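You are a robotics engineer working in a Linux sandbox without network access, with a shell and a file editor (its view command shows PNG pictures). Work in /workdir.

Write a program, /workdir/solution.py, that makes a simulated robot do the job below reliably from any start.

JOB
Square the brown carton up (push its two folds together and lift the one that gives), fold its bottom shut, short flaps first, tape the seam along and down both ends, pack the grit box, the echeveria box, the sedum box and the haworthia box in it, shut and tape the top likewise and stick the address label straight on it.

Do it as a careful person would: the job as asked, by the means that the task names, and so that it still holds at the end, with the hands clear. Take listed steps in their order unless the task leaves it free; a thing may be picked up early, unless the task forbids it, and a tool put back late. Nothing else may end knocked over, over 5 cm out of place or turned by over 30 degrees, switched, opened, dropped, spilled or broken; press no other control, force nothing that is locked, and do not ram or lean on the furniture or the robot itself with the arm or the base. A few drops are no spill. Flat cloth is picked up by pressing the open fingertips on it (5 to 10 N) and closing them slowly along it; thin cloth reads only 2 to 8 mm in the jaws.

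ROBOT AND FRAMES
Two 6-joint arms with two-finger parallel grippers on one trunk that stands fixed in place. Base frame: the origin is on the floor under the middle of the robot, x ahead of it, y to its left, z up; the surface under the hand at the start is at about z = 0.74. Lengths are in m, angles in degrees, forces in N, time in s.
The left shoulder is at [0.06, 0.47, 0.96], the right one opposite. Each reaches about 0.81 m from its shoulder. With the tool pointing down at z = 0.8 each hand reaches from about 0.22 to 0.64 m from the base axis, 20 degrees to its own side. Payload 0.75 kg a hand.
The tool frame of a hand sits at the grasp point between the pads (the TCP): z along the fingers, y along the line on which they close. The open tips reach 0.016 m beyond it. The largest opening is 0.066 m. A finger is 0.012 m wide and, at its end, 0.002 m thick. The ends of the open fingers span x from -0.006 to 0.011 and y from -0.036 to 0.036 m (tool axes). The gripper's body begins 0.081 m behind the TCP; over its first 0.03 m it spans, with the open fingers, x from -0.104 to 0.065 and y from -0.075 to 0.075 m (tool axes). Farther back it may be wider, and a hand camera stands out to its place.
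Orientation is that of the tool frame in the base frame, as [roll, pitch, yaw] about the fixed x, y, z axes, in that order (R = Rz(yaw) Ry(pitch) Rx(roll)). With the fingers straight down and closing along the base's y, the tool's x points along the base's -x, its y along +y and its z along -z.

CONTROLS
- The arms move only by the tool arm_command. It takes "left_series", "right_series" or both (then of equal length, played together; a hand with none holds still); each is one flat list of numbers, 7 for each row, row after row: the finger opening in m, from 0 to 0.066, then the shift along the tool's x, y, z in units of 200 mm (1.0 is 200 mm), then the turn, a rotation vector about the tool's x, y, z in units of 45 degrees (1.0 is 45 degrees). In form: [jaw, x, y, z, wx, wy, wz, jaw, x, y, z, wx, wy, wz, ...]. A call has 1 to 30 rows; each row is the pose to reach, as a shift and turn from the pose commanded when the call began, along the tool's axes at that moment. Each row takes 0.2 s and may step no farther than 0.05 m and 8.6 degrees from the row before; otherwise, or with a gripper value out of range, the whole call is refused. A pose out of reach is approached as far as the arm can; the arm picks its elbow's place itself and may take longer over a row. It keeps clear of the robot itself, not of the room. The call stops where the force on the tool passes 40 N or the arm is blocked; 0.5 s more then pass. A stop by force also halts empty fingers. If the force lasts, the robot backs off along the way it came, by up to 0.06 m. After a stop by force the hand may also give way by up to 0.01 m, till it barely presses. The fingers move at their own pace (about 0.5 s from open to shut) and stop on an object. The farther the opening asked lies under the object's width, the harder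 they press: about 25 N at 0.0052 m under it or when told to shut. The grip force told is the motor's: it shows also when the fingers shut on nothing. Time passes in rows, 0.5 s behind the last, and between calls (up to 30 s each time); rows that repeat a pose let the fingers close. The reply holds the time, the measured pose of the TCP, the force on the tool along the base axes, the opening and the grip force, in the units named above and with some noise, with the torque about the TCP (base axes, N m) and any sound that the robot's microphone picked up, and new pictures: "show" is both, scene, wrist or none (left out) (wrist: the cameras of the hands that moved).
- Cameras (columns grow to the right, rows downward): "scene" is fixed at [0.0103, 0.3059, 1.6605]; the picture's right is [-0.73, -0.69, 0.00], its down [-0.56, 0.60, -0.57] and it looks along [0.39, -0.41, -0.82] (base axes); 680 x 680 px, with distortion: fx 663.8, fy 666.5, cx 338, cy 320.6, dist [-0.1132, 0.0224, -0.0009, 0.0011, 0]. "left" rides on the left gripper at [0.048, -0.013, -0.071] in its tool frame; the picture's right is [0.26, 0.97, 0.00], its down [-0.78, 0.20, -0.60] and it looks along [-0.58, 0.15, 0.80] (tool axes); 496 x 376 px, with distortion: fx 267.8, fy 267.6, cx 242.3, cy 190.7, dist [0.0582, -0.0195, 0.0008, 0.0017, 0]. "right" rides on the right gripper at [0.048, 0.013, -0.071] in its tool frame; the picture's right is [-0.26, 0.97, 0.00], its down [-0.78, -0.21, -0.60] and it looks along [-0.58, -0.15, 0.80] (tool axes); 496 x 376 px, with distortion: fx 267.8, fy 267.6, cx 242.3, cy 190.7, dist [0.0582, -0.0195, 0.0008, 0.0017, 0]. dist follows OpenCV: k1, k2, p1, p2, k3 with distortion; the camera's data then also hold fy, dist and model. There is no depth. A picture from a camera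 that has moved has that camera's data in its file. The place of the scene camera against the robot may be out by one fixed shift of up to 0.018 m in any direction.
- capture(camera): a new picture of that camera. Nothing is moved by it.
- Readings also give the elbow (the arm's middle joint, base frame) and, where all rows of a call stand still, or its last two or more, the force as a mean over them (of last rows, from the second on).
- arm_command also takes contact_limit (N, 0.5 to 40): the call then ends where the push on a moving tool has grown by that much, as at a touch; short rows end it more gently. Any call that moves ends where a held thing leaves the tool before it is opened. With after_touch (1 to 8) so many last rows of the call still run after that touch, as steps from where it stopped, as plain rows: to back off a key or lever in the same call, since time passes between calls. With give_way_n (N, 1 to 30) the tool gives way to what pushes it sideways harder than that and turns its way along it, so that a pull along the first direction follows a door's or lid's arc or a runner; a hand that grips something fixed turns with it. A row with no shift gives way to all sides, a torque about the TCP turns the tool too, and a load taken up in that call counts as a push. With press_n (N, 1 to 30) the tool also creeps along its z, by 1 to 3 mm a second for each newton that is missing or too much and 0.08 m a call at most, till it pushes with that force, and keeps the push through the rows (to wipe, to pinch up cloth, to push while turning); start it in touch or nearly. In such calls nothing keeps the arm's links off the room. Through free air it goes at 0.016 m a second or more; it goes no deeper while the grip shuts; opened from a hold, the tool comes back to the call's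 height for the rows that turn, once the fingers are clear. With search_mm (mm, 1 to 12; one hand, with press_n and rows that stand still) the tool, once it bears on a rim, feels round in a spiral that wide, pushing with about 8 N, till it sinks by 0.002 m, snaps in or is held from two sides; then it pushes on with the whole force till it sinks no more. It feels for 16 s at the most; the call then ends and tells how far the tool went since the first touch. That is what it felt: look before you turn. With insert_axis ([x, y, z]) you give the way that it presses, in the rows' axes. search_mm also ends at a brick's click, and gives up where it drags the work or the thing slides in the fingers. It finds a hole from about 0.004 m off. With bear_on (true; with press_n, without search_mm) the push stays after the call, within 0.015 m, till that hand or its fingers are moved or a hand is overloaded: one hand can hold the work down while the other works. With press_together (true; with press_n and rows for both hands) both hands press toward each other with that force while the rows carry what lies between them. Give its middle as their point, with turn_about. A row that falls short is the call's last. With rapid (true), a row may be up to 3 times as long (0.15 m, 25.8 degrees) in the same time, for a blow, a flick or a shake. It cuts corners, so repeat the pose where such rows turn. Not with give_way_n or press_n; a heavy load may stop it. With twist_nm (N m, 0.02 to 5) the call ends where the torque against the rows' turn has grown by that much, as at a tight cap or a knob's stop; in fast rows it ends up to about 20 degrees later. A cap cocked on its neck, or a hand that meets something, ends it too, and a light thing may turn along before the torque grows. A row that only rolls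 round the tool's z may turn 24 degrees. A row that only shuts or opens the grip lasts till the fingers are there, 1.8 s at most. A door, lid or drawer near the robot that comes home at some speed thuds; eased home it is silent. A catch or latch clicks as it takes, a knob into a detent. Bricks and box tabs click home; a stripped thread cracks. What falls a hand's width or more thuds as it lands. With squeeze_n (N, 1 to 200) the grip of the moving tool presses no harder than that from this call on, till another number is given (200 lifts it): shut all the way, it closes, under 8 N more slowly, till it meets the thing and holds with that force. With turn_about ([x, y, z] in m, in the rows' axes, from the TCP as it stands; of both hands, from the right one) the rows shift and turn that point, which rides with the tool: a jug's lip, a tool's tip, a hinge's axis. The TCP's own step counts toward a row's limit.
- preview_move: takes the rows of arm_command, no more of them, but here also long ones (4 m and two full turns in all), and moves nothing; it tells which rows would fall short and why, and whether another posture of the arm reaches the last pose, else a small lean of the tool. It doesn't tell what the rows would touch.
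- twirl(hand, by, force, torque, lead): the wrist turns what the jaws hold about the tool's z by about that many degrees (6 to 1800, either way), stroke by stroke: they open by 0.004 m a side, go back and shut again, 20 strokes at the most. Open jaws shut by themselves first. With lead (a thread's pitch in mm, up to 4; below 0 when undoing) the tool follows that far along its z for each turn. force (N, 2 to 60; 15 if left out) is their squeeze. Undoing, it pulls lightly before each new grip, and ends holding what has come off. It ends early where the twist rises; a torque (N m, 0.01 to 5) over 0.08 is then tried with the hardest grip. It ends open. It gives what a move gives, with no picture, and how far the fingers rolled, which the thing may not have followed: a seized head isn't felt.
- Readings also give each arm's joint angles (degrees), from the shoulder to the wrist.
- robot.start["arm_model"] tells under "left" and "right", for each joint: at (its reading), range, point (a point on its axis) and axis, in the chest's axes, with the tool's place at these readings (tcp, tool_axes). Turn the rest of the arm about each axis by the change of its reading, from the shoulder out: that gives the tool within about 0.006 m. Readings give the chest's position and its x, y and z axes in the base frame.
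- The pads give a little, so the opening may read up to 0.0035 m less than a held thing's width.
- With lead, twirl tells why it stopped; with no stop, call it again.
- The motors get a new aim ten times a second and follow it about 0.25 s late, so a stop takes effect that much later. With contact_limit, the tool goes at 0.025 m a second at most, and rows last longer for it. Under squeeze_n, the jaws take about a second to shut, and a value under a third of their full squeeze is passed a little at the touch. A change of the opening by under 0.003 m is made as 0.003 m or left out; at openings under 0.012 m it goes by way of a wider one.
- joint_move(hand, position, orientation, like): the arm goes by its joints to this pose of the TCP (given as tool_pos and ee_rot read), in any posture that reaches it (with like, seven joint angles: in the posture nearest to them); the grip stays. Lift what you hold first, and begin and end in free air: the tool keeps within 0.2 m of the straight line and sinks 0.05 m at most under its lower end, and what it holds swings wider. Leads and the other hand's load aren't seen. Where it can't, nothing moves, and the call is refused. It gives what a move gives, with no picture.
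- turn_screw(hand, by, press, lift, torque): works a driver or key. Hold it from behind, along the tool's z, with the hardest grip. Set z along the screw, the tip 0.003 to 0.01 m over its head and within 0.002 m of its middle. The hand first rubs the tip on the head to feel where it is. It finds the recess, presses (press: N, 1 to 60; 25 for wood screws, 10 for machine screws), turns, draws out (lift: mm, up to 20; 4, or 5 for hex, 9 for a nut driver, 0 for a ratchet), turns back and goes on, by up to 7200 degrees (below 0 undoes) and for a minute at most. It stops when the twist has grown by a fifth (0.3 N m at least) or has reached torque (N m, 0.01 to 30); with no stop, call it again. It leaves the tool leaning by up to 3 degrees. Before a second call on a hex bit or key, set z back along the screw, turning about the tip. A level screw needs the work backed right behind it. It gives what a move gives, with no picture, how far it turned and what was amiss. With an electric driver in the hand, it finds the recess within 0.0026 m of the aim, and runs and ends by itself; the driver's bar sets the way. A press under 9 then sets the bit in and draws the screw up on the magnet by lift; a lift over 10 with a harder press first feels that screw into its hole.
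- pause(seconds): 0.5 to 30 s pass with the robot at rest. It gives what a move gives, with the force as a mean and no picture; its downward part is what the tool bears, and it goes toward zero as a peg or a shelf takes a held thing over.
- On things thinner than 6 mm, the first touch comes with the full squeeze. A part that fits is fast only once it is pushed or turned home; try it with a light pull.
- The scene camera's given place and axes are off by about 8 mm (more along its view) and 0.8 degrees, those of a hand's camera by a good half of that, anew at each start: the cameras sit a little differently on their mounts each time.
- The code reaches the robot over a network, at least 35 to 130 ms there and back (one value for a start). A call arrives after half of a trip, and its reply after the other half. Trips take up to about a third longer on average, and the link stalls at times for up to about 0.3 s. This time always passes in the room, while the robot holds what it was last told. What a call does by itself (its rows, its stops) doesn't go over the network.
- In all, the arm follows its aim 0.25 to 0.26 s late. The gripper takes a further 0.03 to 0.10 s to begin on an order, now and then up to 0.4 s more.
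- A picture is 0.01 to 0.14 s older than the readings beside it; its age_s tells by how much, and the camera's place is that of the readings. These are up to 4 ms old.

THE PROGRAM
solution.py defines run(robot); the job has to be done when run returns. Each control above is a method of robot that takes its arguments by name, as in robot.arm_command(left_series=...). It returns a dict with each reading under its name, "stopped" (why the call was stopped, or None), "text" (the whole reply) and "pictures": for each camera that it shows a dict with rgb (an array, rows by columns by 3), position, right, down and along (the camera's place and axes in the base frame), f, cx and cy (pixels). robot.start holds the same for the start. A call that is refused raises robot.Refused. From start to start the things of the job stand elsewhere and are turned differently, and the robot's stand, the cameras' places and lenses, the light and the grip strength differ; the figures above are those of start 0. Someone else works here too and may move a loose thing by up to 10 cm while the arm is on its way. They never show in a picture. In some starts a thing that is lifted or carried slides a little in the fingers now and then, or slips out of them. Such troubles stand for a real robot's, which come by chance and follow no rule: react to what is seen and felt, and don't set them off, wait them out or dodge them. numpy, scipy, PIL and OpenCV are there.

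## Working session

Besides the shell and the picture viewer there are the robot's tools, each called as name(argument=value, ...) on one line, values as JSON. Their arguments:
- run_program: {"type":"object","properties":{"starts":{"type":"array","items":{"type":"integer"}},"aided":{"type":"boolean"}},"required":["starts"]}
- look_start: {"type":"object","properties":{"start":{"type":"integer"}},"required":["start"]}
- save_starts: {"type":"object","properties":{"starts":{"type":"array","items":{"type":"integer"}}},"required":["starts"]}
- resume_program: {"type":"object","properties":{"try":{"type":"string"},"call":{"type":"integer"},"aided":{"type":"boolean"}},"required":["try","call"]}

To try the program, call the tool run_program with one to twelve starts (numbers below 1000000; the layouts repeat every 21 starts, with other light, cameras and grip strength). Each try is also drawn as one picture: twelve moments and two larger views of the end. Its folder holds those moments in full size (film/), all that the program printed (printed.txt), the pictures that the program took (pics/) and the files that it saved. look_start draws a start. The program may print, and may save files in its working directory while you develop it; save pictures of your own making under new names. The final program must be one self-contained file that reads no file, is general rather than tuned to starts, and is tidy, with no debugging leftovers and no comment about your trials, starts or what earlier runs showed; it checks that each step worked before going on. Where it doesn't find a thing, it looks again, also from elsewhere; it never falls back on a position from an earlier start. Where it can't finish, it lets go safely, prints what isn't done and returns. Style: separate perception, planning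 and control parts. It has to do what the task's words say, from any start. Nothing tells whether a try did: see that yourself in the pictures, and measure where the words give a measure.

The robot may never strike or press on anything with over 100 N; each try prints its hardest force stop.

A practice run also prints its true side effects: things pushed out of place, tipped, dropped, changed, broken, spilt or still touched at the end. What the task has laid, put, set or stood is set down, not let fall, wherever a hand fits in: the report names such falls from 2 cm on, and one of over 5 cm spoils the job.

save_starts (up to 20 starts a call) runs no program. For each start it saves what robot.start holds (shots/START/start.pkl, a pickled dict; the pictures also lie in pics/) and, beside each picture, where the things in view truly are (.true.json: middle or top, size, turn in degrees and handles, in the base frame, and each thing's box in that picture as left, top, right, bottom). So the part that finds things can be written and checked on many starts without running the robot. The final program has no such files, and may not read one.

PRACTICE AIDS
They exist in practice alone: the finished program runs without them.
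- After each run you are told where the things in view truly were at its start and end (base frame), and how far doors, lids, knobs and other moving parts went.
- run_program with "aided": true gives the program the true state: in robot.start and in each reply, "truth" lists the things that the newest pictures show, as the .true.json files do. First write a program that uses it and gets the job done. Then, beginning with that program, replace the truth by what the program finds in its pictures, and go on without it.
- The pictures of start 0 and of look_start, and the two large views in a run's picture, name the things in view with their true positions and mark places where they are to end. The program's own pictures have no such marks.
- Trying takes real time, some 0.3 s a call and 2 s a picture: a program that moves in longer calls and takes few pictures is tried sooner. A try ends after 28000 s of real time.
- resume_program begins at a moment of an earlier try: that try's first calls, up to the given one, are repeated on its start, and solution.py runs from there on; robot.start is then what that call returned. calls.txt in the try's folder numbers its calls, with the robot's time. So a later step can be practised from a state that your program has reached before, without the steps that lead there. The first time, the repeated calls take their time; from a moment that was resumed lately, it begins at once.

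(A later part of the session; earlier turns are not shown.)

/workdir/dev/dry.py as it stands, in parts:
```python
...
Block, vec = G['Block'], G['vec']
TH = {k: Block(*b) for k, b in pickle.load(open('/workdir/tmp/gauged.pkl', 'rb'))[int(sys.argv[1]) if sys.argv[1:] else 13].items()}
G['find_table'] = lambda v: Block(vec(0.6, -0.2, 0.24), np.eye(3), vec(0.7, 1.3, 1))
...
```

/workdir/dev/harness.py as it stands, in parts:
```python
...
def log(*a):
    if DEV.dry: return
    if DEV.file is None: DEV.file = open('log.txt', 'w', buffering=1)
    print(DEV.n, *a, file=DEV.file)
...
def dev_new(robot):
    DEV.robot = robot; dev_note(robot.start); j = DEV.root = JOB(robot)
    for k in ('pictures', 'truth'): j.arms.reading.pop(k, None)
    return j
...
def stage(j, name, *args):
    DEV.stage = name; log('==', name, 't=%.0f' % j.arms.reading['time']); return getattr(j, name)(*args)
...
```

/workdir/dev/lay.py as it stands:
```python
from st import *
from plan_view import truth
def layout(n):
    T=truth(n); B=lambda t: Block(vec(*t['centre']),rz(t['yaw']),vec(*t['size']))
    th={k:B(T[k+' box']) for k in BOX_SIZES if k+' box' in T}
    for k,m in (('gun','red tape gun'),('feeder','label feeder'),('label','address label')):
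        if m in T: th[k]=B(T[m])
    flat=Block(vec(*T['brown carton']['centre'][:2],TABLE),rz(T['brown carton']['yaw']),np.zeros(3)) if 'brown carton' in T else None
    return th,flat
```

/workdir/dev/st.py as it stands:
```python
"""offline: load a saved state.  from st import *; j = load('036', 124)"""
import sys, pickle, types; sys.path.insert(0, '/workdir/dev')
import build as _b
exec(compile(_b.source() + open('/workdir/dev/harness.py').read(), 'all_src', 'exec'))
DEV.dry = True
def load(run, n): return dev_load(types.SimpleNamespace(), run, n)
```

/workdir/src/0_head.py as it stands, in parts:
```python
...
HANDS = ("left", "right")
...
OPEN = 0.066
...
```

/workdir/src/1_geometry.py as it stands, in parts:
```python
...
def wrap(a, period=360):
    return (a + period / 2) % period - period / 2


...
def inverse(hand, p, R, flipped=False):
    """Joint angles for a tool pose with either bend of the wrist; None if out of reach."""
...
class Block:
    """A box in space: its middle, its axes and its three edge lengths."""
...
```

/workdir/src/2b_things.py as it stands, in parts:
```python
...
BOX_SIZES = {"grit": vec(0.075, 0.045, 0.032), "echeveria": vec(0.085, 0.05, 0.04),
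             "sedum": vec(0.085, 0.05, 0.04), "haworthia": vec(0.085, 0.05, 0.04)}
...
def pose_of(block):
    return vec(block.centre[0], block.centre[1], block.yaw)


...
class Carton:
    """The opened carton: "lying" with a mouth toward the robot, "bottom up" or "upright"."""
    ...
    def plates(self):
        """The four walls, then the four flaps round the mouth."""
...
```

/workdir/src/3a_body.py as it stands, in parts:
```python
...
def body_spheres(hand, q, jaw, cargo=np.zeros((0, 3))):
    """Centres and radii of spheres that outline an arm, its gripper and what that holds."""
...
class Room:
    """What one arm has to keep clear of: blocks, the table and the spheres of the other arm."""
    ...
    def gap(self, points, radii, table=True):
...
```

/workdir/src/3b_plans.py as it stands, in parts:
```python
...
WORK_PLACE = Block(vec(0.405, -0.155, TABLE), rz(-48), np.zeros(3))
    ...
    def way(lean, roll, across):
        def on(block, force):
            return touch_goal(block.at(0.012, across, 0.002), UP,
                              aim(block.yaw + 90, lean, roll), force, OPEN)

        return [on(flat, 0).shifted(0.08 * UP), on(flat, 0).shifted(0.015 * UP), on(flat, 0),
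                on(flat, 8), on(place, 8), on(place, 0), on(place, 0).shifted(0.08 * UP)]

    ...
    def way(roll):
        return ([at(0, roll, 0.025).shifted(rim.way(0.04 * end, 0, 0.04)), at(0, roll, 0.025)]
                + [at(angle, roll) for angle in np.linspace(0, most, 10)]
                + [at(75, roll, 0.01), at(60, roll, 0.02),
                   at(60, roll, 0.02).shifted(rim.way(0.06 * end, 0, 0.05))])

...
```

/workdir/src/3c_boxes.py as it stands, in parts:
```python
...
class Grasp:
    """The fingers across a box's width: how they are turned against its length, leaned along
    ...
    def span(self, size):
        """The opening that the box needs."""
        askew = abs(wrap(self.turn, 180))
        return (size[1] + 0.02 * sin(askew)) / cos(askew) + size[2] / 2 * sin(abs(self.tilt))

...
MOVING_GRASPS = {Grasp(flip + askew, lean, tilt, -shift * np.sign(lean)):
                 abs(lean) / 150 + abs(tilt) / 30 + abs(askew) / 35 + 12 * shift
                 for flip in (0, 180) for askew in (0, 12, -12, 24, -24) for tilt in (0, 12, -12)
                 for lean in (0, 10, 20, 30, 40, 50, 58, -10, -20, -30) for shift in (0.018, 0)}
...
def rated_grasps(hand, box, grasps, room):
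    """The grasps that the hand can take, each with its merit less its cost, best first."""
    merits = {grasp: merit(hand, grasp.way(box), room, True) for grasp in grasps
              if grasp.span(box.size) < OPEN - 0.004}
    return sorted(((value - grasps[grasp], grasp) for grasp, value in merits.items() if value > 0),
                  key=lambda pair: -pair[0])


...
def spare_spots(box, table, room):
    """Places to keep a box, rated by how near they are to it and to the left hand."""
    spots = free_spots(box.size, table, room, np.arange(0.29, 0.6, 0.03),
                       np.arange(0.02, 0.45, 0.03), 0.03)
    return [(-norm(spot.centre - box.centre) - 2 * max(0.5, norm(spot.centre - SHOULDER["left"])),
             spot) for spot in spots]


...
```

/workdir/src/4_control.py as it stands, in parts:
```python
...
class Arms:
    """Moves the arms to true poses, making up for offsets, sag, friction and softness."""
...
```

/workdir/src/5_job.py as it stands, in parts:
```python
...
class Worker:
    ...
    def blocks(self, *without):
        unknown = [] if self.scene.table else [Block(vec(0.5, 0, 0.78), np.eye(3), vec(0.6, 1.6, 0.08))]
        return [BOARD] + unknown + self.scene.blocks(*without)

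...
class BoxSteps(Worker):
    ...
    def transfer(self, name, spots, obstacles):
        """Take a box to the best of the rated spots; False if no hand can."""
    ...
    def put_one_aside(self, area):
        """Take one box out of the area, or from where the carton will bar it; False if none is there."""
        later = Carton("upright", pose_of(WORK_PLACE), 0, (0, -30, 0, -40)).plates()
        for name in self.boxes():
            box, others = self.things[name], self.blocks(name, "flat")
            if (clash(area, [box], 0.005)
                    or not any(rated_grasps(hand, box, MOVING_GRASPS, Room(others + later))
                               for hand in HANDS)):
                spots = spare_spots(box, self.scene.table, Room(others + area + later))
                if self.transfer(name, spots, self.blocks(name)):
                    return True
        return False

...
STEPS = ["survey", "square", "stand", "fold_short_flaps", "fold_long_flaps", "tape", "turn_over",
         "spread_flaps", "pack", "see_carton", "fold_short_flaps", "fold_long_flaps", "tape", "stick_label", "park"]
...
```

```bash
cd /workdir; cat > tmp/b.py <<'E'
from lay import *
TH = {k: Block(*b) for k, b in pickle.load(open('/workdir/tmp/gauged.pkl', 'rb'))[13].items()}
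box=TH['grit']
for g in (Grasp(180,58,0,-.018),Grasp(192,58,0,-.018),Grasp(168,58,0,-.018),Grasp(168,50,0,-.018),Grasp(180,50,0,-.018)):
    w=g.way(box); q=[inverse('left',x.p,x.R) for x in w]; print(g,[None if k is None else k.round() for k in q],[None if k is None else round(Room([]).gap(*body_spheres('left',k,OPEN)),3) for k in q],g.span(box.size))
later = Carton("upright", pose_of(WORK_PLACE), 0, (0, -30, 0, -40)).plates()
for n in range(20):
    th,f=layout(n); o=[]
    for k in BOX_SIZES:
        if k not in th: o.append(k[:4]+' ?'); continue
        bl=[b for m,b in th.items() if m not in (k,'label')]
        r=[(rated_grasps(h,th[k],MOVING_GRASPS,Room(bl)) or [(-9,0)])[0][0] for h in HANDS]
        r2=(rated_grasps('left',th[k],MOVING_GRASPS,Room(bl+later)) or [(-9,0)])[0][0]
        o.append('%s(%.2f %.2f %3d) %4.1f %4.1f %4.1f'%(k[:1],*th[k].centre[:2],wrap(th[k].yaw,180),*r,r2))
    print(n,*o,sep=' | ')
E
./py tmp/b.py
```

```text
Grasp(turn=180, lean=58, tilt=0, offset=-0.018) [array([ 49.,  54.,  69., -89.,  17., 100.]), array([ 48.,  70.,  47., -69.,  17.,  78.])] [0.059, 0.008] 0.045
Grasp(turn=192, lean=58, tilt=0, offset=-0.018) [array([ 54.,  59.,  59., -73.,  32.,  92.]), array([ 52.,  77.,  33., -61.,  33.,  77.])] [0.059, 0.008] 0.05025645800232676
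Grasp(turn=168, lean=58, tilt=0, offset=-0.018) [array([  44.,   53.,   73., -146.,    4.,  147.]), array([ 44.,  68.,  51., -39.,   3.,  40.])] [0.059, 0.008] 0.05025645800232676
Grasp(turn=168, lean=50, tilt=0, offset=-0.018) [array([44., 53., 65., -9., 12., 11.]), array([44., 70., 43., -6., 18.,  7.])] [0.066, 0.008] 0.05025645800232676
Grasp(turn=180, lean=50, tilt=0, offset=-0.018) [array([ 49.,  55.,  61., -44.,  21.,  55.]), array([ 47.,  72.,  38., -33.,  26.,  43.])] [0.066, 0.008] 0.045
0 | g(0.45 0.25  59)  1.0 -9.0  1.0 | e(0.40 0.09 -27)  1.0 -9.0  1.0 | s(0.33 0.28 -76)  1.0 -9.0  1.0 | h(0.53 0.12 -84)  0.9 -9.0  0.9
1 | g(0.57 0.21 -11)  0.8 -9.0  0.8 | e(0.36 0.14   8)  1.0 -0.5  1.0 | s(0.45 0.26  -9)  1.0 -9.0  1.0 | h(0.52 0.12  -7)  0.9 -9.0  0.9
2 | g(0.57 0.27  -1)  1.0 -9.0  1.0 | e(0.45 0.16 -31)  1.0 -9.0  1.0 | s(0.43 0.27   9)  1.0 -9.0  1.0 | h(0.57 0.14  36)  0.5 -9.0  0.5
3 | g(0.43 0.36  17)  1.0 -9.0  1.0 | e(0.36 0.16   1)  1.0 -9.0  1.0 | s(0.39 0.26   1)  1.0 -9.0  1.0 | h(0.49 0.14 -26)  1.0 -9.0  1.0
4 | g(0.43 0.21 -75)  1.0 -9.0  1.0 | e(0.40 0.08 -23)  1.0 -0.5  1.0 | s(0.50 0.06  88)  0.7 -0.1  0.7 | h(0.55 0.28  41)  1.0 -9.0  1.0
5 | g(0.53 0.25  47)  1.0 -9.0  1.0 | e(0.35 0.06 -24)  1.0  0.5  1.0 | s(0.40 0.20  85)  1.0 -9.0  1.0 | h(0.53 0.09 -79)  0.9 -9.0  0.9
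6 | g(0.58 0.19 -86)  0.8 -9.0  0.8 | e(0.37 0.16 -20)  1.0 -9.0  1.0 | s(0.47 0.26 -63)  1.0 -9.0  1.0 | h(0.50 0.05  -1)  0.8 -0.5  0.5
7 | g(0.36 0.29  17)  1.0 -9.0  1.0 | e(0.54 0.04  71) -0.0  0.1 -0.0 | s(0.39 0.10 -68)  1.0  0.0  0.9 | h(0.46 0.23  21)  1.0 -9.0  1.0
8 | g(0.55 0.22  83)  1.0 -9.0  1.0 | e(0.35 0.09 -48)  1.0  0.2  0.9 | s(0.38 0.20   7)  1.0 -9.0  1.0 | h(0.48 0.09  77)  0.9  0.1  0.9
9 | g(0.59 0.19  -1)  0.6 -9.0  0.6 | e(0.42 0.09 -73)  0.9  0.0  0.9 | s(0.44 0.26 -24)  1.0 -9.0  1.0 | h(0.52 0.10  40)  0.6 -0.8  0.6
10 | g(0.58 0.24  69)  0.7 -9.0  0.7 | e(0.38 0.10  11)  1.0  0.2  1.0 | s(0.44 0.25  82)  1.0 -9.0  1.0 | h(0.53 0.13  48)  0.6 -9.0  0.6
11 | g(0.46 0.15 -88)  1.0 -9.0  1.0 | e(0.35 0.09 -63)  1.0  0.4  0.9 | s(0.39 0.27 -77)  1.0 -9.0  1.0 | h(0.48 0.03  -2)  0.8 -0.0  0.4
12 | g(0.37 0.15 -27)  1.0 -9.0  1.0 | e(0.39 0.05 -59)  1.0  0.5  0.6 | s(0.48 0.24 -19)  1.0 -9.0  1.0 | h(0.53 0.01  23) -0.4  0.4 -1.0
13 | g(0.61 -0.05 -29) -9.0 -1.4 -9.0 | e(0.28 0.18 -80)  1.0  0.1  1.0 | s(0.47 0.04 -65)  0.9 -0.3  0.9 | h(0.43 0.21  20)  1.0 -9.0  1.0
14 | g(0.45 0.19 -15)  1.0 -9.0  1.0 | e(0.42 0.08   0)  1.0 -0.1  1.0 | s(0.34 0.21  69)  1.0 -0.4  1.0 | h(0.55 0.10 -31)  0.9 -9.0  0.9
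15 | g(0.39 0.12 -47)  1.0 -1.1  1.0 | e(0.63 0.17  -7) -0.2 -9.0 -0.2 | s(0.52 0.21  31)  1.0 -9.0  1.0 | h(0.51 0.07 -17)  0.9 -9.0  0.9
16 | g(0.46 0.21 -88)  1.0 -9.0  1.0 | e(0.40 0.09 -21)  1.0 -0.8  1.0 | s(0.58 0.23  44)  0.9 -9.0  0.9 | h(0.54 0.08  66)  0.2 -0.4  0.2
17 | g(0.53 0.16  70)  0.9 -9.0  0.9 | e(0.41 0.10  63)  1.0  0.6  1.0 | s(0.42 0.24 -80)  1.0 -9.0  1.0 | h(0.54 0.27 -25)  1.0 -9.0  1.0
18 | g(0.29 0.31  23)  1.0 -9.0  1.0 | e(0.35 0.15  -1)  1.0 -1.0  1.0 | s(0.48 0.32  81)  1.0 -9.0  1.0 | h(0.50 0.22 -12)  0.7 -9.0  0.7
19 | g(0.42 0.21 -53)  1.0 -9.0  1.0 | e(0.55 0.20 -17)  1.0 -9.0  1.0 | s(0.36 0.07 -28)  1.0  0.4  1.0 | h(0.50 0.05  24)  0.5  0.2  0.5
```

```bash
cd /workdir; python3 - <<'E'
p='src/5_job.py'; s=open(p).read()
s=s.replace('''                spots = spare_spots(box, self.scene.table, Room(others + area + later))
                if self.transfer(name, spots, self.blocks(name)):
                    return True
''','''                for barred in (others + area + later, self.blocks(name) + [box]):
                    if self.transfer(name, spare_spots(box, self.scene.table, Room(barred)),
                                     self.blocks(name)):
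                        return True
''')
open(p,'w').write(s)
E
./go 13 40 | grep -v '^  '; for s in 0 3 5 8 19 20; do echo $s; python3 dev/dry.py $s 2>&1 | grep -v '^  [ F]' | grep -v ^transfer | tail -4; done
```

```text
transfer [  0.6162  -0.0521 150.6162] 676 None
transfer [  0.6162  -0.0521 150.6162] 749 ('right', Grasp(turn=24, lean=-30, tilt=-12, offset=np.float64(0.018)), array([   0.38,    0.11, -165.  ]))
transfer [  0.4708   0.0369 114.6162] 651 ('left', Grasp(turn=180, lean=20, tilt=0, offset=np.float64(-0.018)), array([  0.35,   0.29, 105.  ]))
transfer [   0.38    0.11 -165.  ] 188 ('left', Grasp(turn=0, lean=0, tilt=0, offset=np.float64(-0.0)), array([  0.29,   0.03, 180.  ]))
transfer [ 0.2828  0.1802 99.6162] 225 ('left', Grasp(turn=0, lean=0, tilt=0, offset=np.float64(-0.0)), array([  0.29,   0.01, 150.  ]))
transfer [  0.35   0.29 105.  ] 225 ('left', Grasp(turn=0, lean=0, tilt=0, offset=np.float64(-0.0)), array([  0.29,   0.01, 150.  ]))
transfer [   0.43      0.2072 -160.3838] 229 ('left', Grasp(turn=0, lean=0, tilt=0, offset=np.float64(-0.0)), array([   0.29,    0.01, -165.  ]))
end at call 703 real 19 s
dry run ok, calls up to 703
0
end at call 682 real 17 s
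dry run ok, calls up to 682
3
end at call 684 real 17 s
dry run ok, calls up to 684
5
end at call 683 real 17 s
dry run ok, calls up to 683
8
end at call 697 real 18 s
dry run ok, calls up to 697
19
end at call 698 real 17 s
dry run ok, calls up to 698
20
end at call 705 real 18 s
dry run ok, calls up to 705
```

```bash
cd /workdir; cat > tmp/e.py <<'E'
def trial(robot):
    j = dev_new(robot)
    for s in STEPS: stage(j, s)
E
./go
```

```text
   MOCK: arms 21 mm apart after call 395
end at call 703 real 20 s
dry run ok, calls up to 703
```

run_program(starts=[0,1,2,4,6,7,9,10], aided=true)

```text
start 0: the program ran to its end; ended at 96 s after 88 calls; force stops 0; side effects: none; picture: runs/053_start0/film.png
truly, at the start (base frame, m): brown carton middle [0.417, -0.146, 0.742], turned -58.0 degrees; grit box middle [0.447, 0.252, 0.756], turned 59.0 degrees; brown carton inside top [0.381, -0.168, 0.818], turned -58.0 degrees; echeveria box middle [0.401, 0.087, 0.76], turned -27.0 degrees; sedum box middle [0.332, 0.283, 0.76], turned 104.0 degrees; haworthia box middle [0.531, 0.116, 0.76], turned -84.0 degrees; address label middle [0.637, 0.081, 0.815], turned -108.0 degrees; brown carton left bottom flap middle [0.328, -0.159, 0.748], turned to 0.0 degrees (shut 90.0, open 0.0); brown carton front bottom flap middle [0.344, -0.191, 0.742], turned to 0.0 degrees (shut 90.0, open 0.0); brown carton left wall middle [0.399, -0.116, 0.748], turned to 2.0 degrees (shut 90.0, open 0.0); brown carton left top flap middle [0.469, -0.072, 0.748], turned to 0.0 degrees (shut 90.0, open 0.0); brown carton front top flap middle [0.491, -0.1, 0.742], turned to 0.0 degrees (shut 90.0, open 0.0); brown carton back bottom flap middle [0.422, -0.318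, 0.751], turned to 0.0 degrees (shut 90.0, open 0.0); brown carton back wall middle [0.496, -0.273, 0.751], turned to 178.0 degrees (shut 90.0, open 0.0); brown carton back top flap middle [0.569, -0.228, 0.751], turned to 0.0 degrees (shut 90.0, open 0.0); label feeder middle [0.668, 0.07, 0.777], turned -108.0 degrees
truly, at the end (base frame, m): brown carton middle [0.417, -0.146, 0.742], turned -58.0 degrees; grit box middle [0.447, 0.252, 0.756], turned 59.0 degrees; brown carton inside top [0.381, -0.168, 0.818], turned -58.0 degrees; echeveria box middle [0.401, 0.087, 0.76], turned -27.0 degrees; sedum box middle [0.332, 0.283, 0.76], turned 104.0 degrees; haworthia box middle [0.531, 0.116, 0.76], turned -84.0 degrees; address label middle [0.637, 0.081, 0.815], turned -108.0 degrees; brown carton left wall middle [0.399, -0.116, 0.748], turned to 2.0 degrees (shut 90.0, open 0.0); brown carton left top flap middle [0.469, -0.072, 0.748], turned to 0.0 degrees (shut 90.0, open 0.0); brown carton left bottom flap middle [0.328, -0.159, 0.748], turned to 0.0 degrees (shut 90.0, open 0.0); brown carton front top flap middle [0.491, -0.1, 0.742], turned to 0.0 degrees (shut 90.0, open 0.0); brown carton front bottom flap middle [0.344, -0.191, 0.742], turned to 0.0 degrees (shut 90.0, open 0.0); label feeder middle [0.668, 0.07, 0.777], turned -108.0 degrees; brown carton back wall middle [0.496, -0.273, 0.751], turned to 178.0 degrees (shut 90.0, open 0.0); brown carton back top flap middle [0.569, -0.228, 0.751], turned to 0.0 degrees (shut 90.0, open 0.0); brown carton back bottom flap middle [0.422, -0.318, 0.751], turned to 0.0 degrees (shut 90.0, open 0.0)
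truly, parts that move: brown carton left bottom flap turns from 90 (shut) to 0 (open) degrees: 0 at the start, 0 to 0 on the way, 0 at the end; brown carton front bottom flap turns from 90 (shut) to 0 (open) degrees: 0 at the start, 0 to 0 on the way, 0 at the end; brown carton left wall turns from 90 (shut) to 0 (open) degrees: 2 at the start, 2 to 2 on the way, 2 at the end; brown carton left top flap turns from 90 (shut) to 0 (open) degrees: 0 at the start, 0 to 0 on the way, 0 at the end; brown carton front top flap turns from 90 (shut) to 0 (open) degrees: 0 at the start, 0 to 0 on the way, 0 at the end; brown carton back bottom flap turns from 90 (shut) to 0 (open) degrees: 0 at the start, 0 to 0 on the way, 0 at the end; brown carton back wall turns from 90 (shut) to 0 (open) degrees: 178 at the start, 178 to 178 on the way, 178 at the end; brown carton back top flap turns from 90 (shut) to 0 (open) degrees: 0 at the start, 0 to 0 on the way, 0 at the end
FAILED in survey Failure('the right arm was stopped on its way')
end at call 88 real 61 s

start 1: the program ran to its end; ended at 335 s after 306 calls; force stops 0; side effects: plant carton right is still touched; plant carton left is still touched; picture: runs/053_start1/film.png
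truly, at the start (base frame, m): brown carton middle [0.404, -0.047, 0.742], turned -82.0 degrees; grit box middle [0.575, 0.207, 0.756], turned -11.0 degrees; brown carton inside top [0.362, -0.053, 0.818], turned -82.0 degrees; echeveria box middle [0.364, 0.138, 0.76], turned 8.0 degrees; sedum box middle [0.445, 0.259, 0.76], turned -9.0 degrees; haworthia box middle [0.516, 0.12, 0.76], turned -7.0 degrees; address label middle [0.642, 0.065, 0.815], turned -70.0 degrees; brown carton front bottom flap middle [0.319, -0.059, 0.742], turned to 0.0 degrees (shut 90.0, open 0.0); brown carton left bottom flap middle [0.317, -0.024, 0.748], turned to 0.0 degrees (shut 90.0, open 0.0); brown carton left wall middle [0.399, -0.012, 0.748], turned to 2.0 degrees (shut 90.0, open 0.0); brown carton back bottom flap middle [0.34, -0.207, 0.751], turned to 0.0 degrees (shut 90.0, open 0.0); brown carton back wall middle [0.425, -0.195, 0.751], turned to 178.0 degrees (shut 90.0, open 0.0); brown carton right bottom flap middle [0.349, -0.242, 0.744], turned to -0.0 degrees (shut 90.0, open 0.0); brown carton right wall middle [0.43, -0.23, 0.744], turned to 2.0 degrees (shut 90.0, open 0.0); brown carton left top flap middle [0.481, 0.0, 0.748], turned to 0.0 degrees (shut 90.0, open 0.0); brown carton front top flap middle [0.489, -0.034, 0.742], turned to 0.0 degrees (shut 90.0, open 0.0)
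truly, at the end (base frame, m): brown carton middle [0.402, -0.09, 0.783], turned -69.0 degrees; grit box middle [0.575, 0.207, 0.756], turned -11.0 degrees; brown carton inside top [0.354, -0.078, 0.854], turned -69.0 degrees; echeveria box middle [0.351, 0.17, 0.76], turned 0.0 degrees; sedum box middle [0.445, 0.259, 0.76], turned -9.0 degrees; haworthia box middle [0.502, 0.348, 0.76], turned 0.0 degrees; address label middle [0.642, 0.065, 0.815], turned -70.0 degrees; brown carton left wall middle [0.39, -0.057, 0.776], turned to 2.0 degrees (shut 90.0, open 0.0); brown carton right wall middle [0.463, -0.25, 0.853], turned to 2.0 degrees (shut 90.0, open 0.0); brown carton left bottom flap middle [0.313, -0.086, 0.777], turned to 0.0 degrees (shut 90.0, open 0.0); brown carton right bottom flap middle [0.386, -0.279, 0.854], turned to -0.0 degrees (shut 90.0, open 0.0); brown carton left top flap middle [0.467, -0.028, 0.775], turned to 0.0 degrees (shut 90.0, open 0.0); brown carton back wall middle [0.451, -0.217, 0.846], turned to 178.0 degrees (shut 90.0, open 0.0); brown carton front bottom flap middle [0.322, -0.12, 0.784], turned to 0.0 degrees (shut 90.0, open 0.0); brown carton back bottom flap middle [0.37, -0.247, 0.847], turned to 0.0 degrees (shut 90.0, open 0.0); brown carton front top flap middle [0.483, -0.059, 0.782], turned to 0.0 degrees (shut 90.0, open 0.0)
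truly, parts that move: brown carton front bottom flap turns from 90 (shut) to 0 (open) degrees: 0 at the start, 0 to 0 on the way, 0 at the end; brown carton left bottom flap turns from 90 (shut) to 0 (open) degrees: 0 at the start, 0 to 0 on the way, 0 at the end; brown carton left wall turns from 90 (shut) to 0 (open) degrees: 2 at the start, 2 to 2 on the way, 2 at the end; brown carton back bottom flap turns from 90 (shut) to 0 (open) degrees: 0 at the start, 0 to 0 on the way, 0 at the end; brown carton back wall turns from 90 (shut) to 0 (open) degrees: 178 at the start, 178 to 178 on the way, 178 at the end; brown carton right bottom flap turns from 90 (shut) to 0 (open) degrees: -0 at the start, -0 to -0 on the way, -0 at the end; brown carton right wall turns from 90 (shut) to 0 (open) degrees: 2 at the start, 2 to 2 on the way, 2 at the end; brown carton left top flap turns from 90 (shut) to 0 (open) degrees: 0 at the start, 0 to 0 on the way, 0 at the end
FAILED in square Failure('a move was stopped: stopped in row 17 (right hand): the arm was blocked (hand on something outside); the commanded pose is now the measured o
end at call 306 real 325 s

start 2: the program ran to its end; ended at 44 s after 43 calls; force stops 0; side effects: none; picture: runs/053_start2/film.png
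truly, at the start (base frame, m): grit box middle [0.572, 0.273, 0.756], turned -1.0 degrees; brown carton inside top [0.409, -0.055, 0.818], turned -82.0 degrees; echeveria box middle [0.447, 0.158, 0.76], turned 149.0 degrees; sedum box middle [0.429, 0.274, 0.76], turned 9.0 degrees; haworthia box middle [0.57, 0.145, 0.76], turned -144.0 degrees; address label middle [0.673, 0.179, 0.815], turned -77.0 degrees; brown carton front bottom flap middle [0.366, -0.061, 0.742], turned to 0.0 degrees (shut 90.0, open 0.0); brown carton left bottom flap middle [0.364, -0.026, 0.748], turned to 0.0 degrees (shut 90.0, open 0.0); brown carton back bottom flap middle [0.387, -0.21, 0.751], turned to 0.0 degrees (shut 90.0, open 0.0); brown carton left wall middle [0.446, -0.014, 0.748], turned to 2.0 degrees (shut 90.0, open 0.0); brown carton right bottom flap middle [0.396, -0.244, 0.744], turned to -0.0 degrees (shut 90.0, open 0.0); brown carton back wall middle [0.473, -0.197, 0.751], turned to 178.0 degrees (shut 90.0, open 0.0); brown carton right wall middle [0.478, -0.232, 0.744], turned to 2.0 degrees (shut 90.0, open 0.0); brown carton left top flap middle [0.527, -0.002, 0.748], turned to 0.0 degrees (shut 90.0, open 0.0); brown carton front top flap middle [0.536, -0.036, 0.742], turned to 0.0 degrees (shut 90.0, open 0.0); brown carton back top flap middle [0.558, -0.184, 0.751], turned to 0.0 degrees (shut 90.0, open 0.0)
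truly, at the end (base frame, m): brown carton middle [0.451, -0.049, 0.742], turned -82.0 degrees; grit box middle [0.572, 0.273, 0.756], turned -1.0 degrees; brown carton inside top [0.409, -0.055, 0.818], turned -82.0 degrees; echeveria box middle [0.447, 0.158, 0.76], turned 149.0 degrees; sedum box middle [0.429, 0.274, 0.76], turned 9.0 degrees; haworthia box middle [0.57, 0.145, 0.76], turned -144.0 degrees; address label middle [0.673, 0.179, 0.815], turned -77.0 degrees; brown carton left bottom flap middle [0.364, -0.026, 0.748], turned to 0.0 degrees (shut 90.0, open 0.0); brown carton left wall middle [0.446, -0.014, 0.748], turned to 2.0 degrees (shut 90.0, open 0.0); brown carton front bottom flap middle [0.366, -0.061, 0.742], turned to 0.0 degrees (shut 90.0, open 0.0); brown carton left top flap middle [0.527, -0.002, 0.748], turned to 0.0 degrees (shut 90.0, open 0.0); brown carton front top flap middle [0.536, -0.036, 0.742], turned to 0.0 degrees (shut 90.0, open 0.0); brown carton back bottom flap middle [0.387, -0.21, 0.751], turned to 0.0 degrees (shut 90.0, open 0.0); brown carton back wall middle [0.473, -0.197, 0.751], turned to 178.0 degrees (shut 90.0, open 0.0); red tape gun middle [0.551, -0.443, 0.769], turned 9.0 degrees; brown carton right bottom flap middle [0.396, -0.244, 0.744], turned to -0.0 degrees (shut 90.0, open 0.0)
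truly, parts that move: brown carton front bottom flap turns from 90 (shut) to 0 (open) degrees: 0 at the start, 0 to 0 on the way, 0 at the end; brown carton left bottom flap turns from 90 (shut) to 0 (open) degrees: 0 at the start, 0 to 0 on the way, 0 at the end; brown carton back bottom flap turns from 90 (shut) to 0 (open) degrees: 0 at the start, 0 to 0 on the way, 0 at the end; brown carton left wall turns from 90 (shut) to 0 (open) degrees: 2 at the start, 2 to 2 on the way, 2 at the end; brown carton right bottom flap turns from 90 (shut) to 0 (open) degrees: -0 at the start, -0 to -0 on the way, -0 at the end; brown carton back wall turns from 90 (shut) to 0 (open) degrees: 178 at the start, 178 to 178 on the way, 178 at the end; brown carton right wall turns from 90 (shut) to 0 (open) degrees: 2 at the start, 2 to 2 on the way, 2 at the end; brown carton left top flap turns from 90 (shut) to 0 (open) degrees: 0 at the start, 0 to 0 on the way, 0 at the end
FAILED in survey Failure('the left arm was stopped on its way')
end at call 43 real 29 s

start 4: the program ran to its end; ended at 384 s after 348 calls; force stops 0; side effects: plant carton is still touched; plant carton right is still touched; picture: runs/053_start4/film.png
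truly, at the start (base frame, m): grit box middle [0.435, 0.209, 0.756], turned -75.0 degrees; brown carton inside top [0.468, -0.146, 0.818], turned -107.0 degrees; echeveria box middle [0.396, 0.076, 0.76], turned -23.0 degrees; sedum box middle [0.498, 0.057, 0.76], turned 88.0 degrees; haworthia box middle [0.548, 0.278, 0.76], turned 41.0 degrees; address label middle [0.611, 0.143, 0.815], turned -92.0 degrees; brown carton front bottom flap middle [0.425, -0.133, 0.742], turned to 0.0 degrees (shut 90.0, open 0.0); brown carton left bottom flap middle [0.439, -0.101, 0.748], turned to 0.0 degrees (shut 90.0, open 0.0); brown carton back bottom flap middle [0.382, -0.277, 0.751], turned to 0.0 degrees (shut 90.0, open 0.0); brown carton right bottom flap middle [0.376, -0.311, 0.744], turned to -0.0 degrees (shut 90.0, open 0.0); brown carton left wall middle [0.518, -0.124, 0.748], turned to 2.0 degrees (shut 90.0, open 0.0); brown carton back wall middle [0.465, -0.301, 0.751], turned to 178.0 degrees (shut 90.0, open 0.0); brown carton right wall middle [0.455, -0.335, 0.744], turned to 2.0 degrees (shut 90.0, open 0.0); brown carton left top flap middle [0.597, -0.148, 0.748], turned to 0.0 degrees (shut 90.0, open 0.0); brown carton front top flap middle [0.591, -0.183, 0.742], turned to 0.0 degrees (shut 90.0, open 0.0); brown carton back top flap middle [0.548, -0.326, 0.751], turned to 0.0 degrees (shut 90.0, open 0.0)
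truly, at the end (base frame, m): brown carton middle [0.465, -0.134, 0.78], turned -92.0 degrees; grit box middle [0.435, 0.209, 0.756], turned -75.0 degrees; echeveria box middle [0.399, 0.137, 0.76], turned -24.0 degrees; sedum box middle [0.415, 0.321, 0.76], turned 106.0 degrees; haworthia box middle [0.548, 0.278, 0.76], turned 41.0 degrees; address label middle [0.611, 0.143, 0.815], turned -92.0 degrees; brown carton left wall middle [0.466, -0.099, 0.774], turned to 2.0 degrees (shut 90.0, open 0.0); brown carton right wall middle [0.458, -0.306, 0.848], turned to 2.0 degrees (shut 90.0, open 0.0); brown carton left bottom flap middle [0.384, -0.096, 0.774], turned to 0.0 degrees (shut 90.0, open 0.0); brown carton right bottom flap middle [0.376, -0.303, 0.848], turned to -0.0 degrees (shut 90.0, open 0.0); brown carton left top flap middle [0.549, -0.102, 0.774], turned to 0.0 degrees (shut 90.0, open 0.0); brown carton back wall middle [0.46, -0.271, 0.842], turned to 178.0 degrees (shut 90.0, open 0.0); brown carton right top flap middle [0.541, -0.309, 0.848], turned to -0.0 degrees (shut 90.0, open 0.0); brown carton front bottom flap middle [0.379, -0.131, 0.78], turned to 0.0 degrees (shut 90.0, open 0.0); brown carton back bottom flap middle [0.373, -0.268, 0.842], turned to 0.0 degrees (shut 90.0, open 0.0); brown carton front top flap middle [0.551, -0.137, 0.78], turned to 0.0 degrees (shut 90.0, open 0.0)
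truly, parts that move: brown carton front bottom flap turns from 90 (shut) to 0 (open) degrees: 0 at the start, 0 to 0 on the way, 0 at the end; brown carton left bottom flap turns from 90 (shut) to 0 (open) degrees: 0 at the start, 0 to 0 on the way, 0 at the end; brown carton back bottom flap turns from 90 (shut) to 0 (open) degrees: 0 at the start, 0 to 0 on the way, 0 at the end; brown carton right bottom flap turns from 90 (shut) to 0 (open) degrees: -0 at the start, -0 to -0 on the way, -0 at the end; brown carton left wall turns from 90 (shut) to 0 (open) degrees: 2 at the start, 2 to 2 on the way, 2 at the end; brown carton back wall turns from 90 (shut) to 0 (open) degrees: 178 at the start, 178 to 178 on the way, 178 at the end; brown carton right wall turns from 90 (shut) to 0 (open) degrees: 2 at the start, 2 to 2 on the way, 2 at the end; brown carton left top flap turns from 90 (shut) to 0 (open) degrees: 0 at the start, 0 to 0 on the way, 0 at the end
FAILED in square Failure('a move was stopped: stopped in row 16 (right hand): the arm was blocked (hand on something outside); the commanded pose is now the measured o
end at call 348 real 369 s

start 6: the program ran to its end; ended at 45 s after 43 calls; force stops 0; side effects: none; picture: runs/053_start6/film.png
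truly, at the start (base frame, m): grit box middle [0.582, 0.19, 0.756], turned -86.0 degrees; brown carton inside top [0.444, -0.128, 0.818], turned -104.0 degrees; echeveria box middle [0.369, 0.156, 0.76], turned -20.0 degrees; sedum box middle [0.471, 0.264, 0.76], turned 117.0 degrees; haworthia box middle [0.503, 0.052, 0.76], turned 179.0 degrees; address label middle [0.662, 0.095, 0.815], turned -79.0 degrees; brown carton left bottom flap middle [0.414, -0.085, 0.748], turned to 0.0 degrees (shut 90.0, open 0.0); brown carton front bottom flap middle [0.401, -0.118, 0.742], turned to 0.0 degrees (shut 90.0, open 0.0); brown carton back bottom flap middle [0.365, -0.263, 0.751], turned to 0.0 degrees (shut 90.0, open 0.0); brown carton left wall middle [0.494, -0.104, 0.748], turned to 2.0 degrees (shut 90.0, open 0.0); brown carton right bottom flap middle [0.361, -0.298, 0.744], turned to -0.0 degrees (shut 90.0, open 0.0); brown carton back wall middle [0.449, -0.284, 0.751], turned to 178.0 degrees (shut 90.0, open 0.0); brown carton right wall middle [0.441, -0.318, 0.744], turned to 2.0 degrees (shut 90.0, open 0.0); brown carton left top flap middle [0.574, -0.124, 0.748], turned to 0.0 degrees (shut 90.0, open 0.0); brown carton front top flap middle [0.569, -0.159, 0.742], turned to 0.0 degrees (shut 90.0, open 0.0)
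truly, at the end (base frame, m): brown carton middle [0.485, -0.139, 0.742], turned -104.0 degrees; grit box middle [0.582, 0.19, 0.756], turned -86.0 degrees; brown carton inside top [0.444, -0.128, 0.818], turned -104.0 degrees; echeveria box middle [0.369, 0.156, 0.76], turned -20.0 degrees; sedum box middle [0.471, 0.264, 0.76], turned 117.0 degrees; haworthia box middle [0.503, 0.052, 0.76], turned 179.0 degrees; brown carton left bottom flap middle [0.414, -0.085, 0.748], turned to 0.0 degrees (shut 90.0, open 0.0); brown carton front bottom flap middle [0.401, -0.118, 0.742], turned to 0.0 degrees (shut 90.0, open 0.0); brown carton left wall middle [0.494, -0.104, 0.748], turned to 2.0 degrees (shut 90.0, open 0.0); brown carton left top flap middle [0.574, -0.124, 0.748], turned to 0.0 degrees (shut 90.0, open 0.0); red tape gun middle [0.54, -0.514, 0.769], turned 0.0 degrees; brown carton right bottom flap middle [0.361, -0.298, 0.744], turned to -0.0 degrees (shut 90.0, open 0.0); brown carton right wall middle [0.441, -0.318, 0.744], turned to 2.0 degrees (shut 90.0, open 0.0); label feeder middle [0.695, 0.101, 0.777], turned -79.0 degrees; brown carton front top flap middle [0.569, -0.159, 0.742], turned to 0.0 degrees (shut 90.0, open 0.0); brown carton back bottom flap middle [0.365, -0.263, 0.751], turned to 0.0 degrees (shut 90.0, open 0.0)
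truly, parts that move: brown carton left bottom flap turns from 90 (shut) to 0 (open) degrees: 0 at the start, 0 to 0 on the way, 0 at the end; brown carton front bottom flap turns from 90 (shut) to 0 (open) degrees: 0 at the start, 0 to 0 on the way, 0 at the end; brown carton back bottom flap turns from 90 (shut) to 0 (open) degrees: 0 at the start, 0 to 0 on the way, 0 at the end; brown carton left wall turns from 90 (shut) to 0 (open) degrees: 2 at the start, 2 to 2 on the way, 2 at the end; brown carton right bottom flap turns from 90 (shut) to 0 (open) degrees: -0 at the start, -0 to -0 on the way, -0 at the end; brown carton back wall turns from 90 (shut) to 0 (open) degrees: 178 at the start, 178 to 178 on the way, 178 at the end; brown carton right wall turns from 90 (shut) to 0 (open) degrees: 2 at the start, 2 to 2 on the way, 2 at the end; brown carton left top flap turns from 90 (shut) to 0 (open) degrees: 0 at the start, 0 to 0 on the way, 0 at the end
FAILED in survey Failure('the left arm was stopped on its way')
end at call 43 real 30 s

start 7: the program ran to its end; ended at 276 s after 235 calls; force stops 0; side effects: plant carton is still touched; plant carton right is still touched; picture: runs/053_start7/film.png
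truly, at the start (base frame, m): brown carton middle [0.496, -0.142, 0.742], turned -78.0 degrees; grit box middle [0.356, 0.29, 0.756], turned -163.0 degrees; brown carton inside top [0.455, -0.151, 0.818], turned -78.0 degrees; echeveria box middle [0.535, 0.042, 0.76], turned -109.0 degrees; sedum box middle [0.389, 0.097, 0.76], turned -68.0 degrees; haworthia box middle [0.464, 0.235, 0.76], turned 21.0 degrees; address label middle [0.627, 0.104, 0.815], turned -83.0 degrees; brown carton left bottom flap middle [0.408, -0.125, 0.748], turned to 0.0 degrees (shut 90.0, open 0.0); brown carton front bottom flap middle [0.411, -0.16, 0.742], turned to 0.0 degrees (shut 90.0, open 0.0); brown carton left wall middle [0.488, -0.107, 0.748], turned to 2.0 degrees (shut 90.0, open 0.0); label feeder middle [0.659, 0.108, 0.777], turned -83.0 degrees; brown carton left top flap middle [0.569, -0.09, 0.748], turned to 0.0 degrees (shut 90.0, open 0.0); brown carton back bottom flap middle [0.444, -0.307, 0.751], turned to 0.0 degrees (shut 90.0, open 0.0); brown carton front top flap middle [0.58, -0.123, 0.742], turned to 0.0 degrees (shut 90.0, open 0.0)
truly, at the end (base frame, m): brown carton middle [0.433, -0.134, 0.781], turned -75.0 degrees; grit box middle [0.356, 0.29, 0.756], turned -163.0 degrees; echeveria box middle [0.348, 0.196, 0.76], turned -151.0 degrees; sedum box middle [0.438, 0.343, 0.76], turned -61.0 degrees; haworthia box middle [0.464, 0.235, 0.76], turned 21.0 degrees; address label middle [0.627, 0.104, 0.815], turned -83.0 degrees; brown carton left wall middle [0.423, -0.1, 0.775], turned to 2.0 degrees (shut 90.0, open 0.0); brown carton right wall middle [0.478, -0.3, 0.85], turned to 2.0 degrees (shut 90.0, open 0.0); brown carton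 left bottom flap middle [0.344, -0.122, 0.775], turned to 0.0 degrees (shut 90.0, open 0.0); brown carton left top flap middle [0.503, -0.078, 0.775], turned to 0.0 degrees (shut 90.0, open 0.0); brown carton right bottom flap middle [0.399, -0.321, 0.85], turned to -0.0 degrees (shut 90.0, open 0.0); brown carton back wall middle [0.469, -0.266, 0.843], turned to 178.0 degrees (shut 90.0, open 0.0); brown carton right top flap middle [0.558, -0.278, 0.85], turned to -0.0 degrees (shut 90.0, open 0.0); brown carton front bottom flap middle [0.349, -0.157, 0.781], turned to 0.0 degrees (shut 90.0, open 0.0); brown carton front top flap middle [0.516, -0.111, 0.781], turned to 0.0 degrees (shut 90.0, open 0.0); brown carton back bottom flap middle [0.385, -0.288, 0.843], turned to 0.0 degrees (shut 90.0, open 0.0)
truly, parts that move: brown carton left bottom flap turns from 90 (shut) to 0 (open) degrees: 0 at the start, 0 to 0 on the way, 0 at the end; brown carton front bottom flap turns from 90 (shut) to 0 (open) degrees: 0 at the start, 0 to 0 on the way, 0 at the end; brown carton left wall turns from 90 (shut) to 0 (open) degrees: 2 at the start, 2 to 2 on the way, 2 at the end; brown carton left top flap turns from 90 (shut) to 0 (open) degrees: 0 at the start, 0 to 0 on the way, 0 at the end; brown carton back bottom flap turns from 90 (shut) to 0 (open) degrees: 0 at the start, 0 to 0 on the way, 0 at the end; brown carton front top flap turns from 90 (shut) to 0 (open) degrees: 0 at the start, 0 to 0 on the way, 0 at the end; brown carton right bottom flap turns from 90 (shut) to 0 (open) degrees: -0 at the start, -0 to -0 on the way, -0 at the end; brown carton back wall turns from 90 (shut) to 0 (open) degrees: 178 at the start, 178 to 178 on the way, 178 at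 the end
FAILED in square Failure('a move was stopped: stopped in row 17 (right hand): the arm was blocked; the commanded pose is now the measured one')
end at call 235 real 257 s

start 9: the program ran to its end; ended at 253 s after 207 calls; force stops 0; side effects: plant carton is still touched; plant carton right is still touched; picture: runs/053_start9/film.png
truly, at the start (base frame, m): brown carton middle [0.516, -0.14, 0.742], turned -85.0 degrees; grit box middle [0.593, 0.194, 0.756], turned 179.0 degrees; brown carton inside top [0.474, -0.144, 0.818], turned -85.0 degrees; echeveria box middle [0.419, 0.085, 0.76], turned 107.0 degrees; sedum box middle [0.444, 0.263, 0.76], turned 156.0 degrees; haworthia box middle [0.52, 0.103, 0.76], turned 40.0 degrees; address label middle [0.623, 0.072, 0.815], turned -100.0 degrees; brown carton back bottom flap middle [0.443, -0.297, 0.751], turned to 0.0 degrees (shut 90.0, open 0.0); brown carton front bottom flap middle [0.43, -0.148, 0.742], turned to 0.0 degrees (shut 90.0, open 0.0); brown carton left bottom flap middle [0.431, -0.112, 0.748], turned to 0.0 degrees (shut 90.0, open 0.0); brown carton back wall middle [0.529, -0.289, 0.751], turned to 178.0 degrees (shut 90.0, open 0.0); brown carton left wall middle [0.513, -0.105, 0.748], turned to 2.0 degrees (shut 90.0, open 0.0); brown carton back top flap middle [0.615, -0.282, 0.751], turned to 0.0 degrees (shut 90.0, open 0.0); brown carton front top flap middle [0.602, -0.133, 0.742], turned to 0.0 degrees (shut 90.0, open 0.0); brown carton left top flap middle [0.595, -0.098, 0.748], turned to 0.0 degrees (shut 90.0, open 0.0); label feeder middle [0.655, 0.066, 0.777], turned -100.0 degrees
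truly, at the end (base frame, m): brown carton middle [0.454, -0.139, 0.781], turned -80.0 degrees; grit box middle [0.593, 0.194, 0.756], turned 179.0 degrees; brown carton inside top [0.407, -0.119, 0.853], turned -80.0 degrees; echeveria box middle [0.384, 0.142, 0.76], turned 90.0 degrees; sedum box middle [0.444, 0.263, 0.76], turned 156.0 degrees; haworthia box middle [0.473, 0.138, 0.76], turned 90.0 degrees; address label middle [0.623, 0.072, 0.815], turned -100.0 degrees; brown carton left wall middle [0.448, -0.105, 0.775], turned to 2.0 degrees (shut 90.0, open 0.0); brown carton right wall middle [0.484, -0.309, 0.85], turned to 2.0 degrees (shut 90.0, open 0.0); brown carton left bottom flap middle [0.366, -0.119, 0.775], turned to 0.0 degrees (shut 90.0, open 0.0); brown carton right bottom flap middle [0.402, -0.323, 0.85], turned to -0.0 degrees (shut 90.0, open 0.0); brown carton back wall middle [0.477, -0.274, 0.843], turned to 178.0 degrees (shut 90.0, open 0.0); brown carton left top flap middle [0.529, -0.09, 0.775], turned to 0.0 degrees (shut 90.0, open 0.0); brown carton front bottom flap middle [0.369, -0.154, 0.781], turned to 0.2 degrees (shut 90.0, open 0.0); brown carton back bottom flap middle [0.392, -0.289, 0.843], turned to 0.0 degrees (shut 90.0, open 0.0); brown carton front top flap middle [0.539, -0.124, 0.781], turned to 0.1 degrees (shut 90.0, open 0.0)
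truly, parts that move: brown carton back bottom flap turns from 90 (shut) to 0 (open) degrees: 0 at the start, 0 to 0 on the way, 0 at the end; brown carton front bottom flap turns from 90 (shut) to 0 (open) degrees: 0 at the start, 0 to 0.2 on the way, 0.2 at the end; brown carton left bottom flap turns from 90 (shut) to 0 (open) degrees: 0 at the start, 0 to 0 on the way, 0 at the end; brown carton back wall turns from 90 (shut) to 0 (open) degrees: 178 at the start, 178 to 178 on the way, 178 at the end; brown carton left wall turns from 90 (shut) to 0 (open) degrees: 2 at the start, 2 to 2 on the way, 2 at the end; brown carton back top flap turns from 90 (shut) to 0 (open) degrees: 0 at the start, 0 to 0 on the way, -0 at the end; brown carton front top flap turns from 90 (shut) to 0 (open) degrees: 0 at the start, 0 to 0.1 on the way, 0.1 at the end; brown carton left top flap turns from 90 (shut) to 0 (open) degrees: 0 at the start, 0 to 0 on the way, 0 at the end
FAILED in square Failure('a move was stopped: stopped in row 16 (right hand): the arm was blocked (hand on something outside); the commanded pose is now the measured o
end at call 207 real 239 s

start 10: the program ran to its end; ended at 248 s after 207 calls; force stops 0; side effects: plant carton is still touched; plant carton right is still touched; picture: runs/053_start10/film.png
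truly, at the start (base frame, m): brown carton middle [0.44, -0.105, 0.742], turned -76.0 degrees; grit box middle [0.581, 0.243, 0.756], turned -111.0 degrees; brown carton inside top [0.399, -0.115, 0.818], turned -76.0 degrees; echeveria box middle [0.383, 0.095, 0.76], turned -169.0 degrees; sedum box middle [0.444, 0.252, 0.76], turned 82.0 degrees; haworthia box middle [0.525, 0.133, 0.76], turned 48.0 degrees; address label middle [0.667, 0.105, 0.815], turned -87.0 degrees; brown carton left bottom flap middle [0.352, -0.091, 0.748], turned to 0.0 degrees (shut 90.0, open 0.0); brown carton front bottom flap middle [0.356, -0.126, 0.742], turned to 0.0 degrees (shut 90.0, open 0.0); brown carton left wall middle [0.432, -0.071, 0.748], turned to 2.0 degrees (shut 90.0, open 0.0); brown carton left top flap middle [0.512, -0.051, 0.748], turned to 0.0 degrees (shut 90.0, open 0.0); brown carton back bottom flap middle [0.392, -0.271, 0.751], turned to 0.0 degrees (shut 90.0, open 0.0); brown carton front top flap middle [0.524, -0.084, 0.742], turned to 0.0 degrees (shut 90.0, open 0.0); brown carton back wall middle [0.476, -0.25, 0.751], turned to 178.0 degrees (shut 90.0, open 0.0); brown carton right bottom flap middle [0.405, -0.304, 0.744], turned to -0.0 degrees (shut 90.0, open 0.0); brown carton right wall middle [0.485, -0.285, 0.744], turned to 2.0 degrees (shut 90.0, open 0.0)
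truly, at the end (base frame, m): brown carton middle [0.434, -0.145, 0.78], turned -73.0 degrees; grit box middle [0.581, 0.243, 0.756], turned -111.0 degrees; echeveria box middle [0.379, 0.141, 0.76], turned -180.0 degrees; sedum box middle [0.444, 0.252, 0.76], turned 82.0 degrees; haworthia box middle [0.344, 0.259, 0.76], turned 60.0 degrees; address label middle [0.667, 0.105, 0.815], turned -87.0 degrees; brown carton left wall middle [0.424, -0.111, 0.774], turned to 2.0 degrees (shut 90.0, open 0.0); brown carton right wall middle [0.483, -0.31, 0.848], turned to 2.0 degrees (shut 90.0, open 0.0); brown carton left top flap middle [0.503, -0.088, 0.774], turned to 0.0 degrees (shut 90.0, open 0.0); brown carton left bottom flap middle [0.345, -0.135, 0.774], turned to 0.0 degrees (shut 90.0, open 0.0); brown carton right bottom flap middle [0.404, -0.334, 0.848], turned to -0.0 degrees (shut 90.0, open 0.0); brown carton back wall middle [0.473, -0.276, 0.842], turned to 178.0 degrees (shut 90.0, open 0.0); brown carton front top flap middle [0.516, -0.12, 0.78], turned to 0.0 degrees (shut 90.0, open 0.0); brown carton back bottom flap middle [0.391, -0.301, 0.842], turned to 0.0 degrees (shut 90.0, open 0.0); brown carton front bottom flap middle [0.351, -0.17, 0.78], turned to 0.0 degrees (shut 90.0, open 0.0); brown carton back top flap middle [0.556, -0.252, 0.842], turned to 0.0 degrees (shut 90.0, open 0.0)
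truly, parts that move: brown carton left bottom flap turns from 90 (shut) to 0 (open) degrees: 0 at the start, 0 to 0 on the way, 0 at the end; brown carton front bottom flap turns from 90 (shut) to 0 (open) degrees: 0 at the start, 0 to 0 on the way, 0 at the end; brown carton left wall turns from 90 (shut) to 0 (open) degrees: 2 at the start, 2 to 2 on the way, 2 at the end; brown carton left top flap turns from 90 (shut) to 0 (open) degrees: 0 at the start, 0 to 0 on the way, 0 at the end; brown carton back bottom flap turns from 90 (shut) to 0 (open) degrees: 0 at the start, 0 to 0 on the way, 0 at the end; brown carton front top flap turns from 90 (shut) to 0 (open) degrees: 0 at the start, 0 to 0 on the way, 0 at the end; brown carton back wall turns from 90 (shut) to 0 (open) degrees: 178 at the start, 178 to 178 on the way, 178 at the end; brown carton right bottom flap turns from 90 (shut) to 0 (open) degrees: -0 at the start, -0 to -0 on the way, -0 at the end
FAILED in square Failure('a move was stopped: stopped in row 16 (right hand): the arm was blocked; the commanded pose is now the measured one')
end at call 207 real 235 s
```

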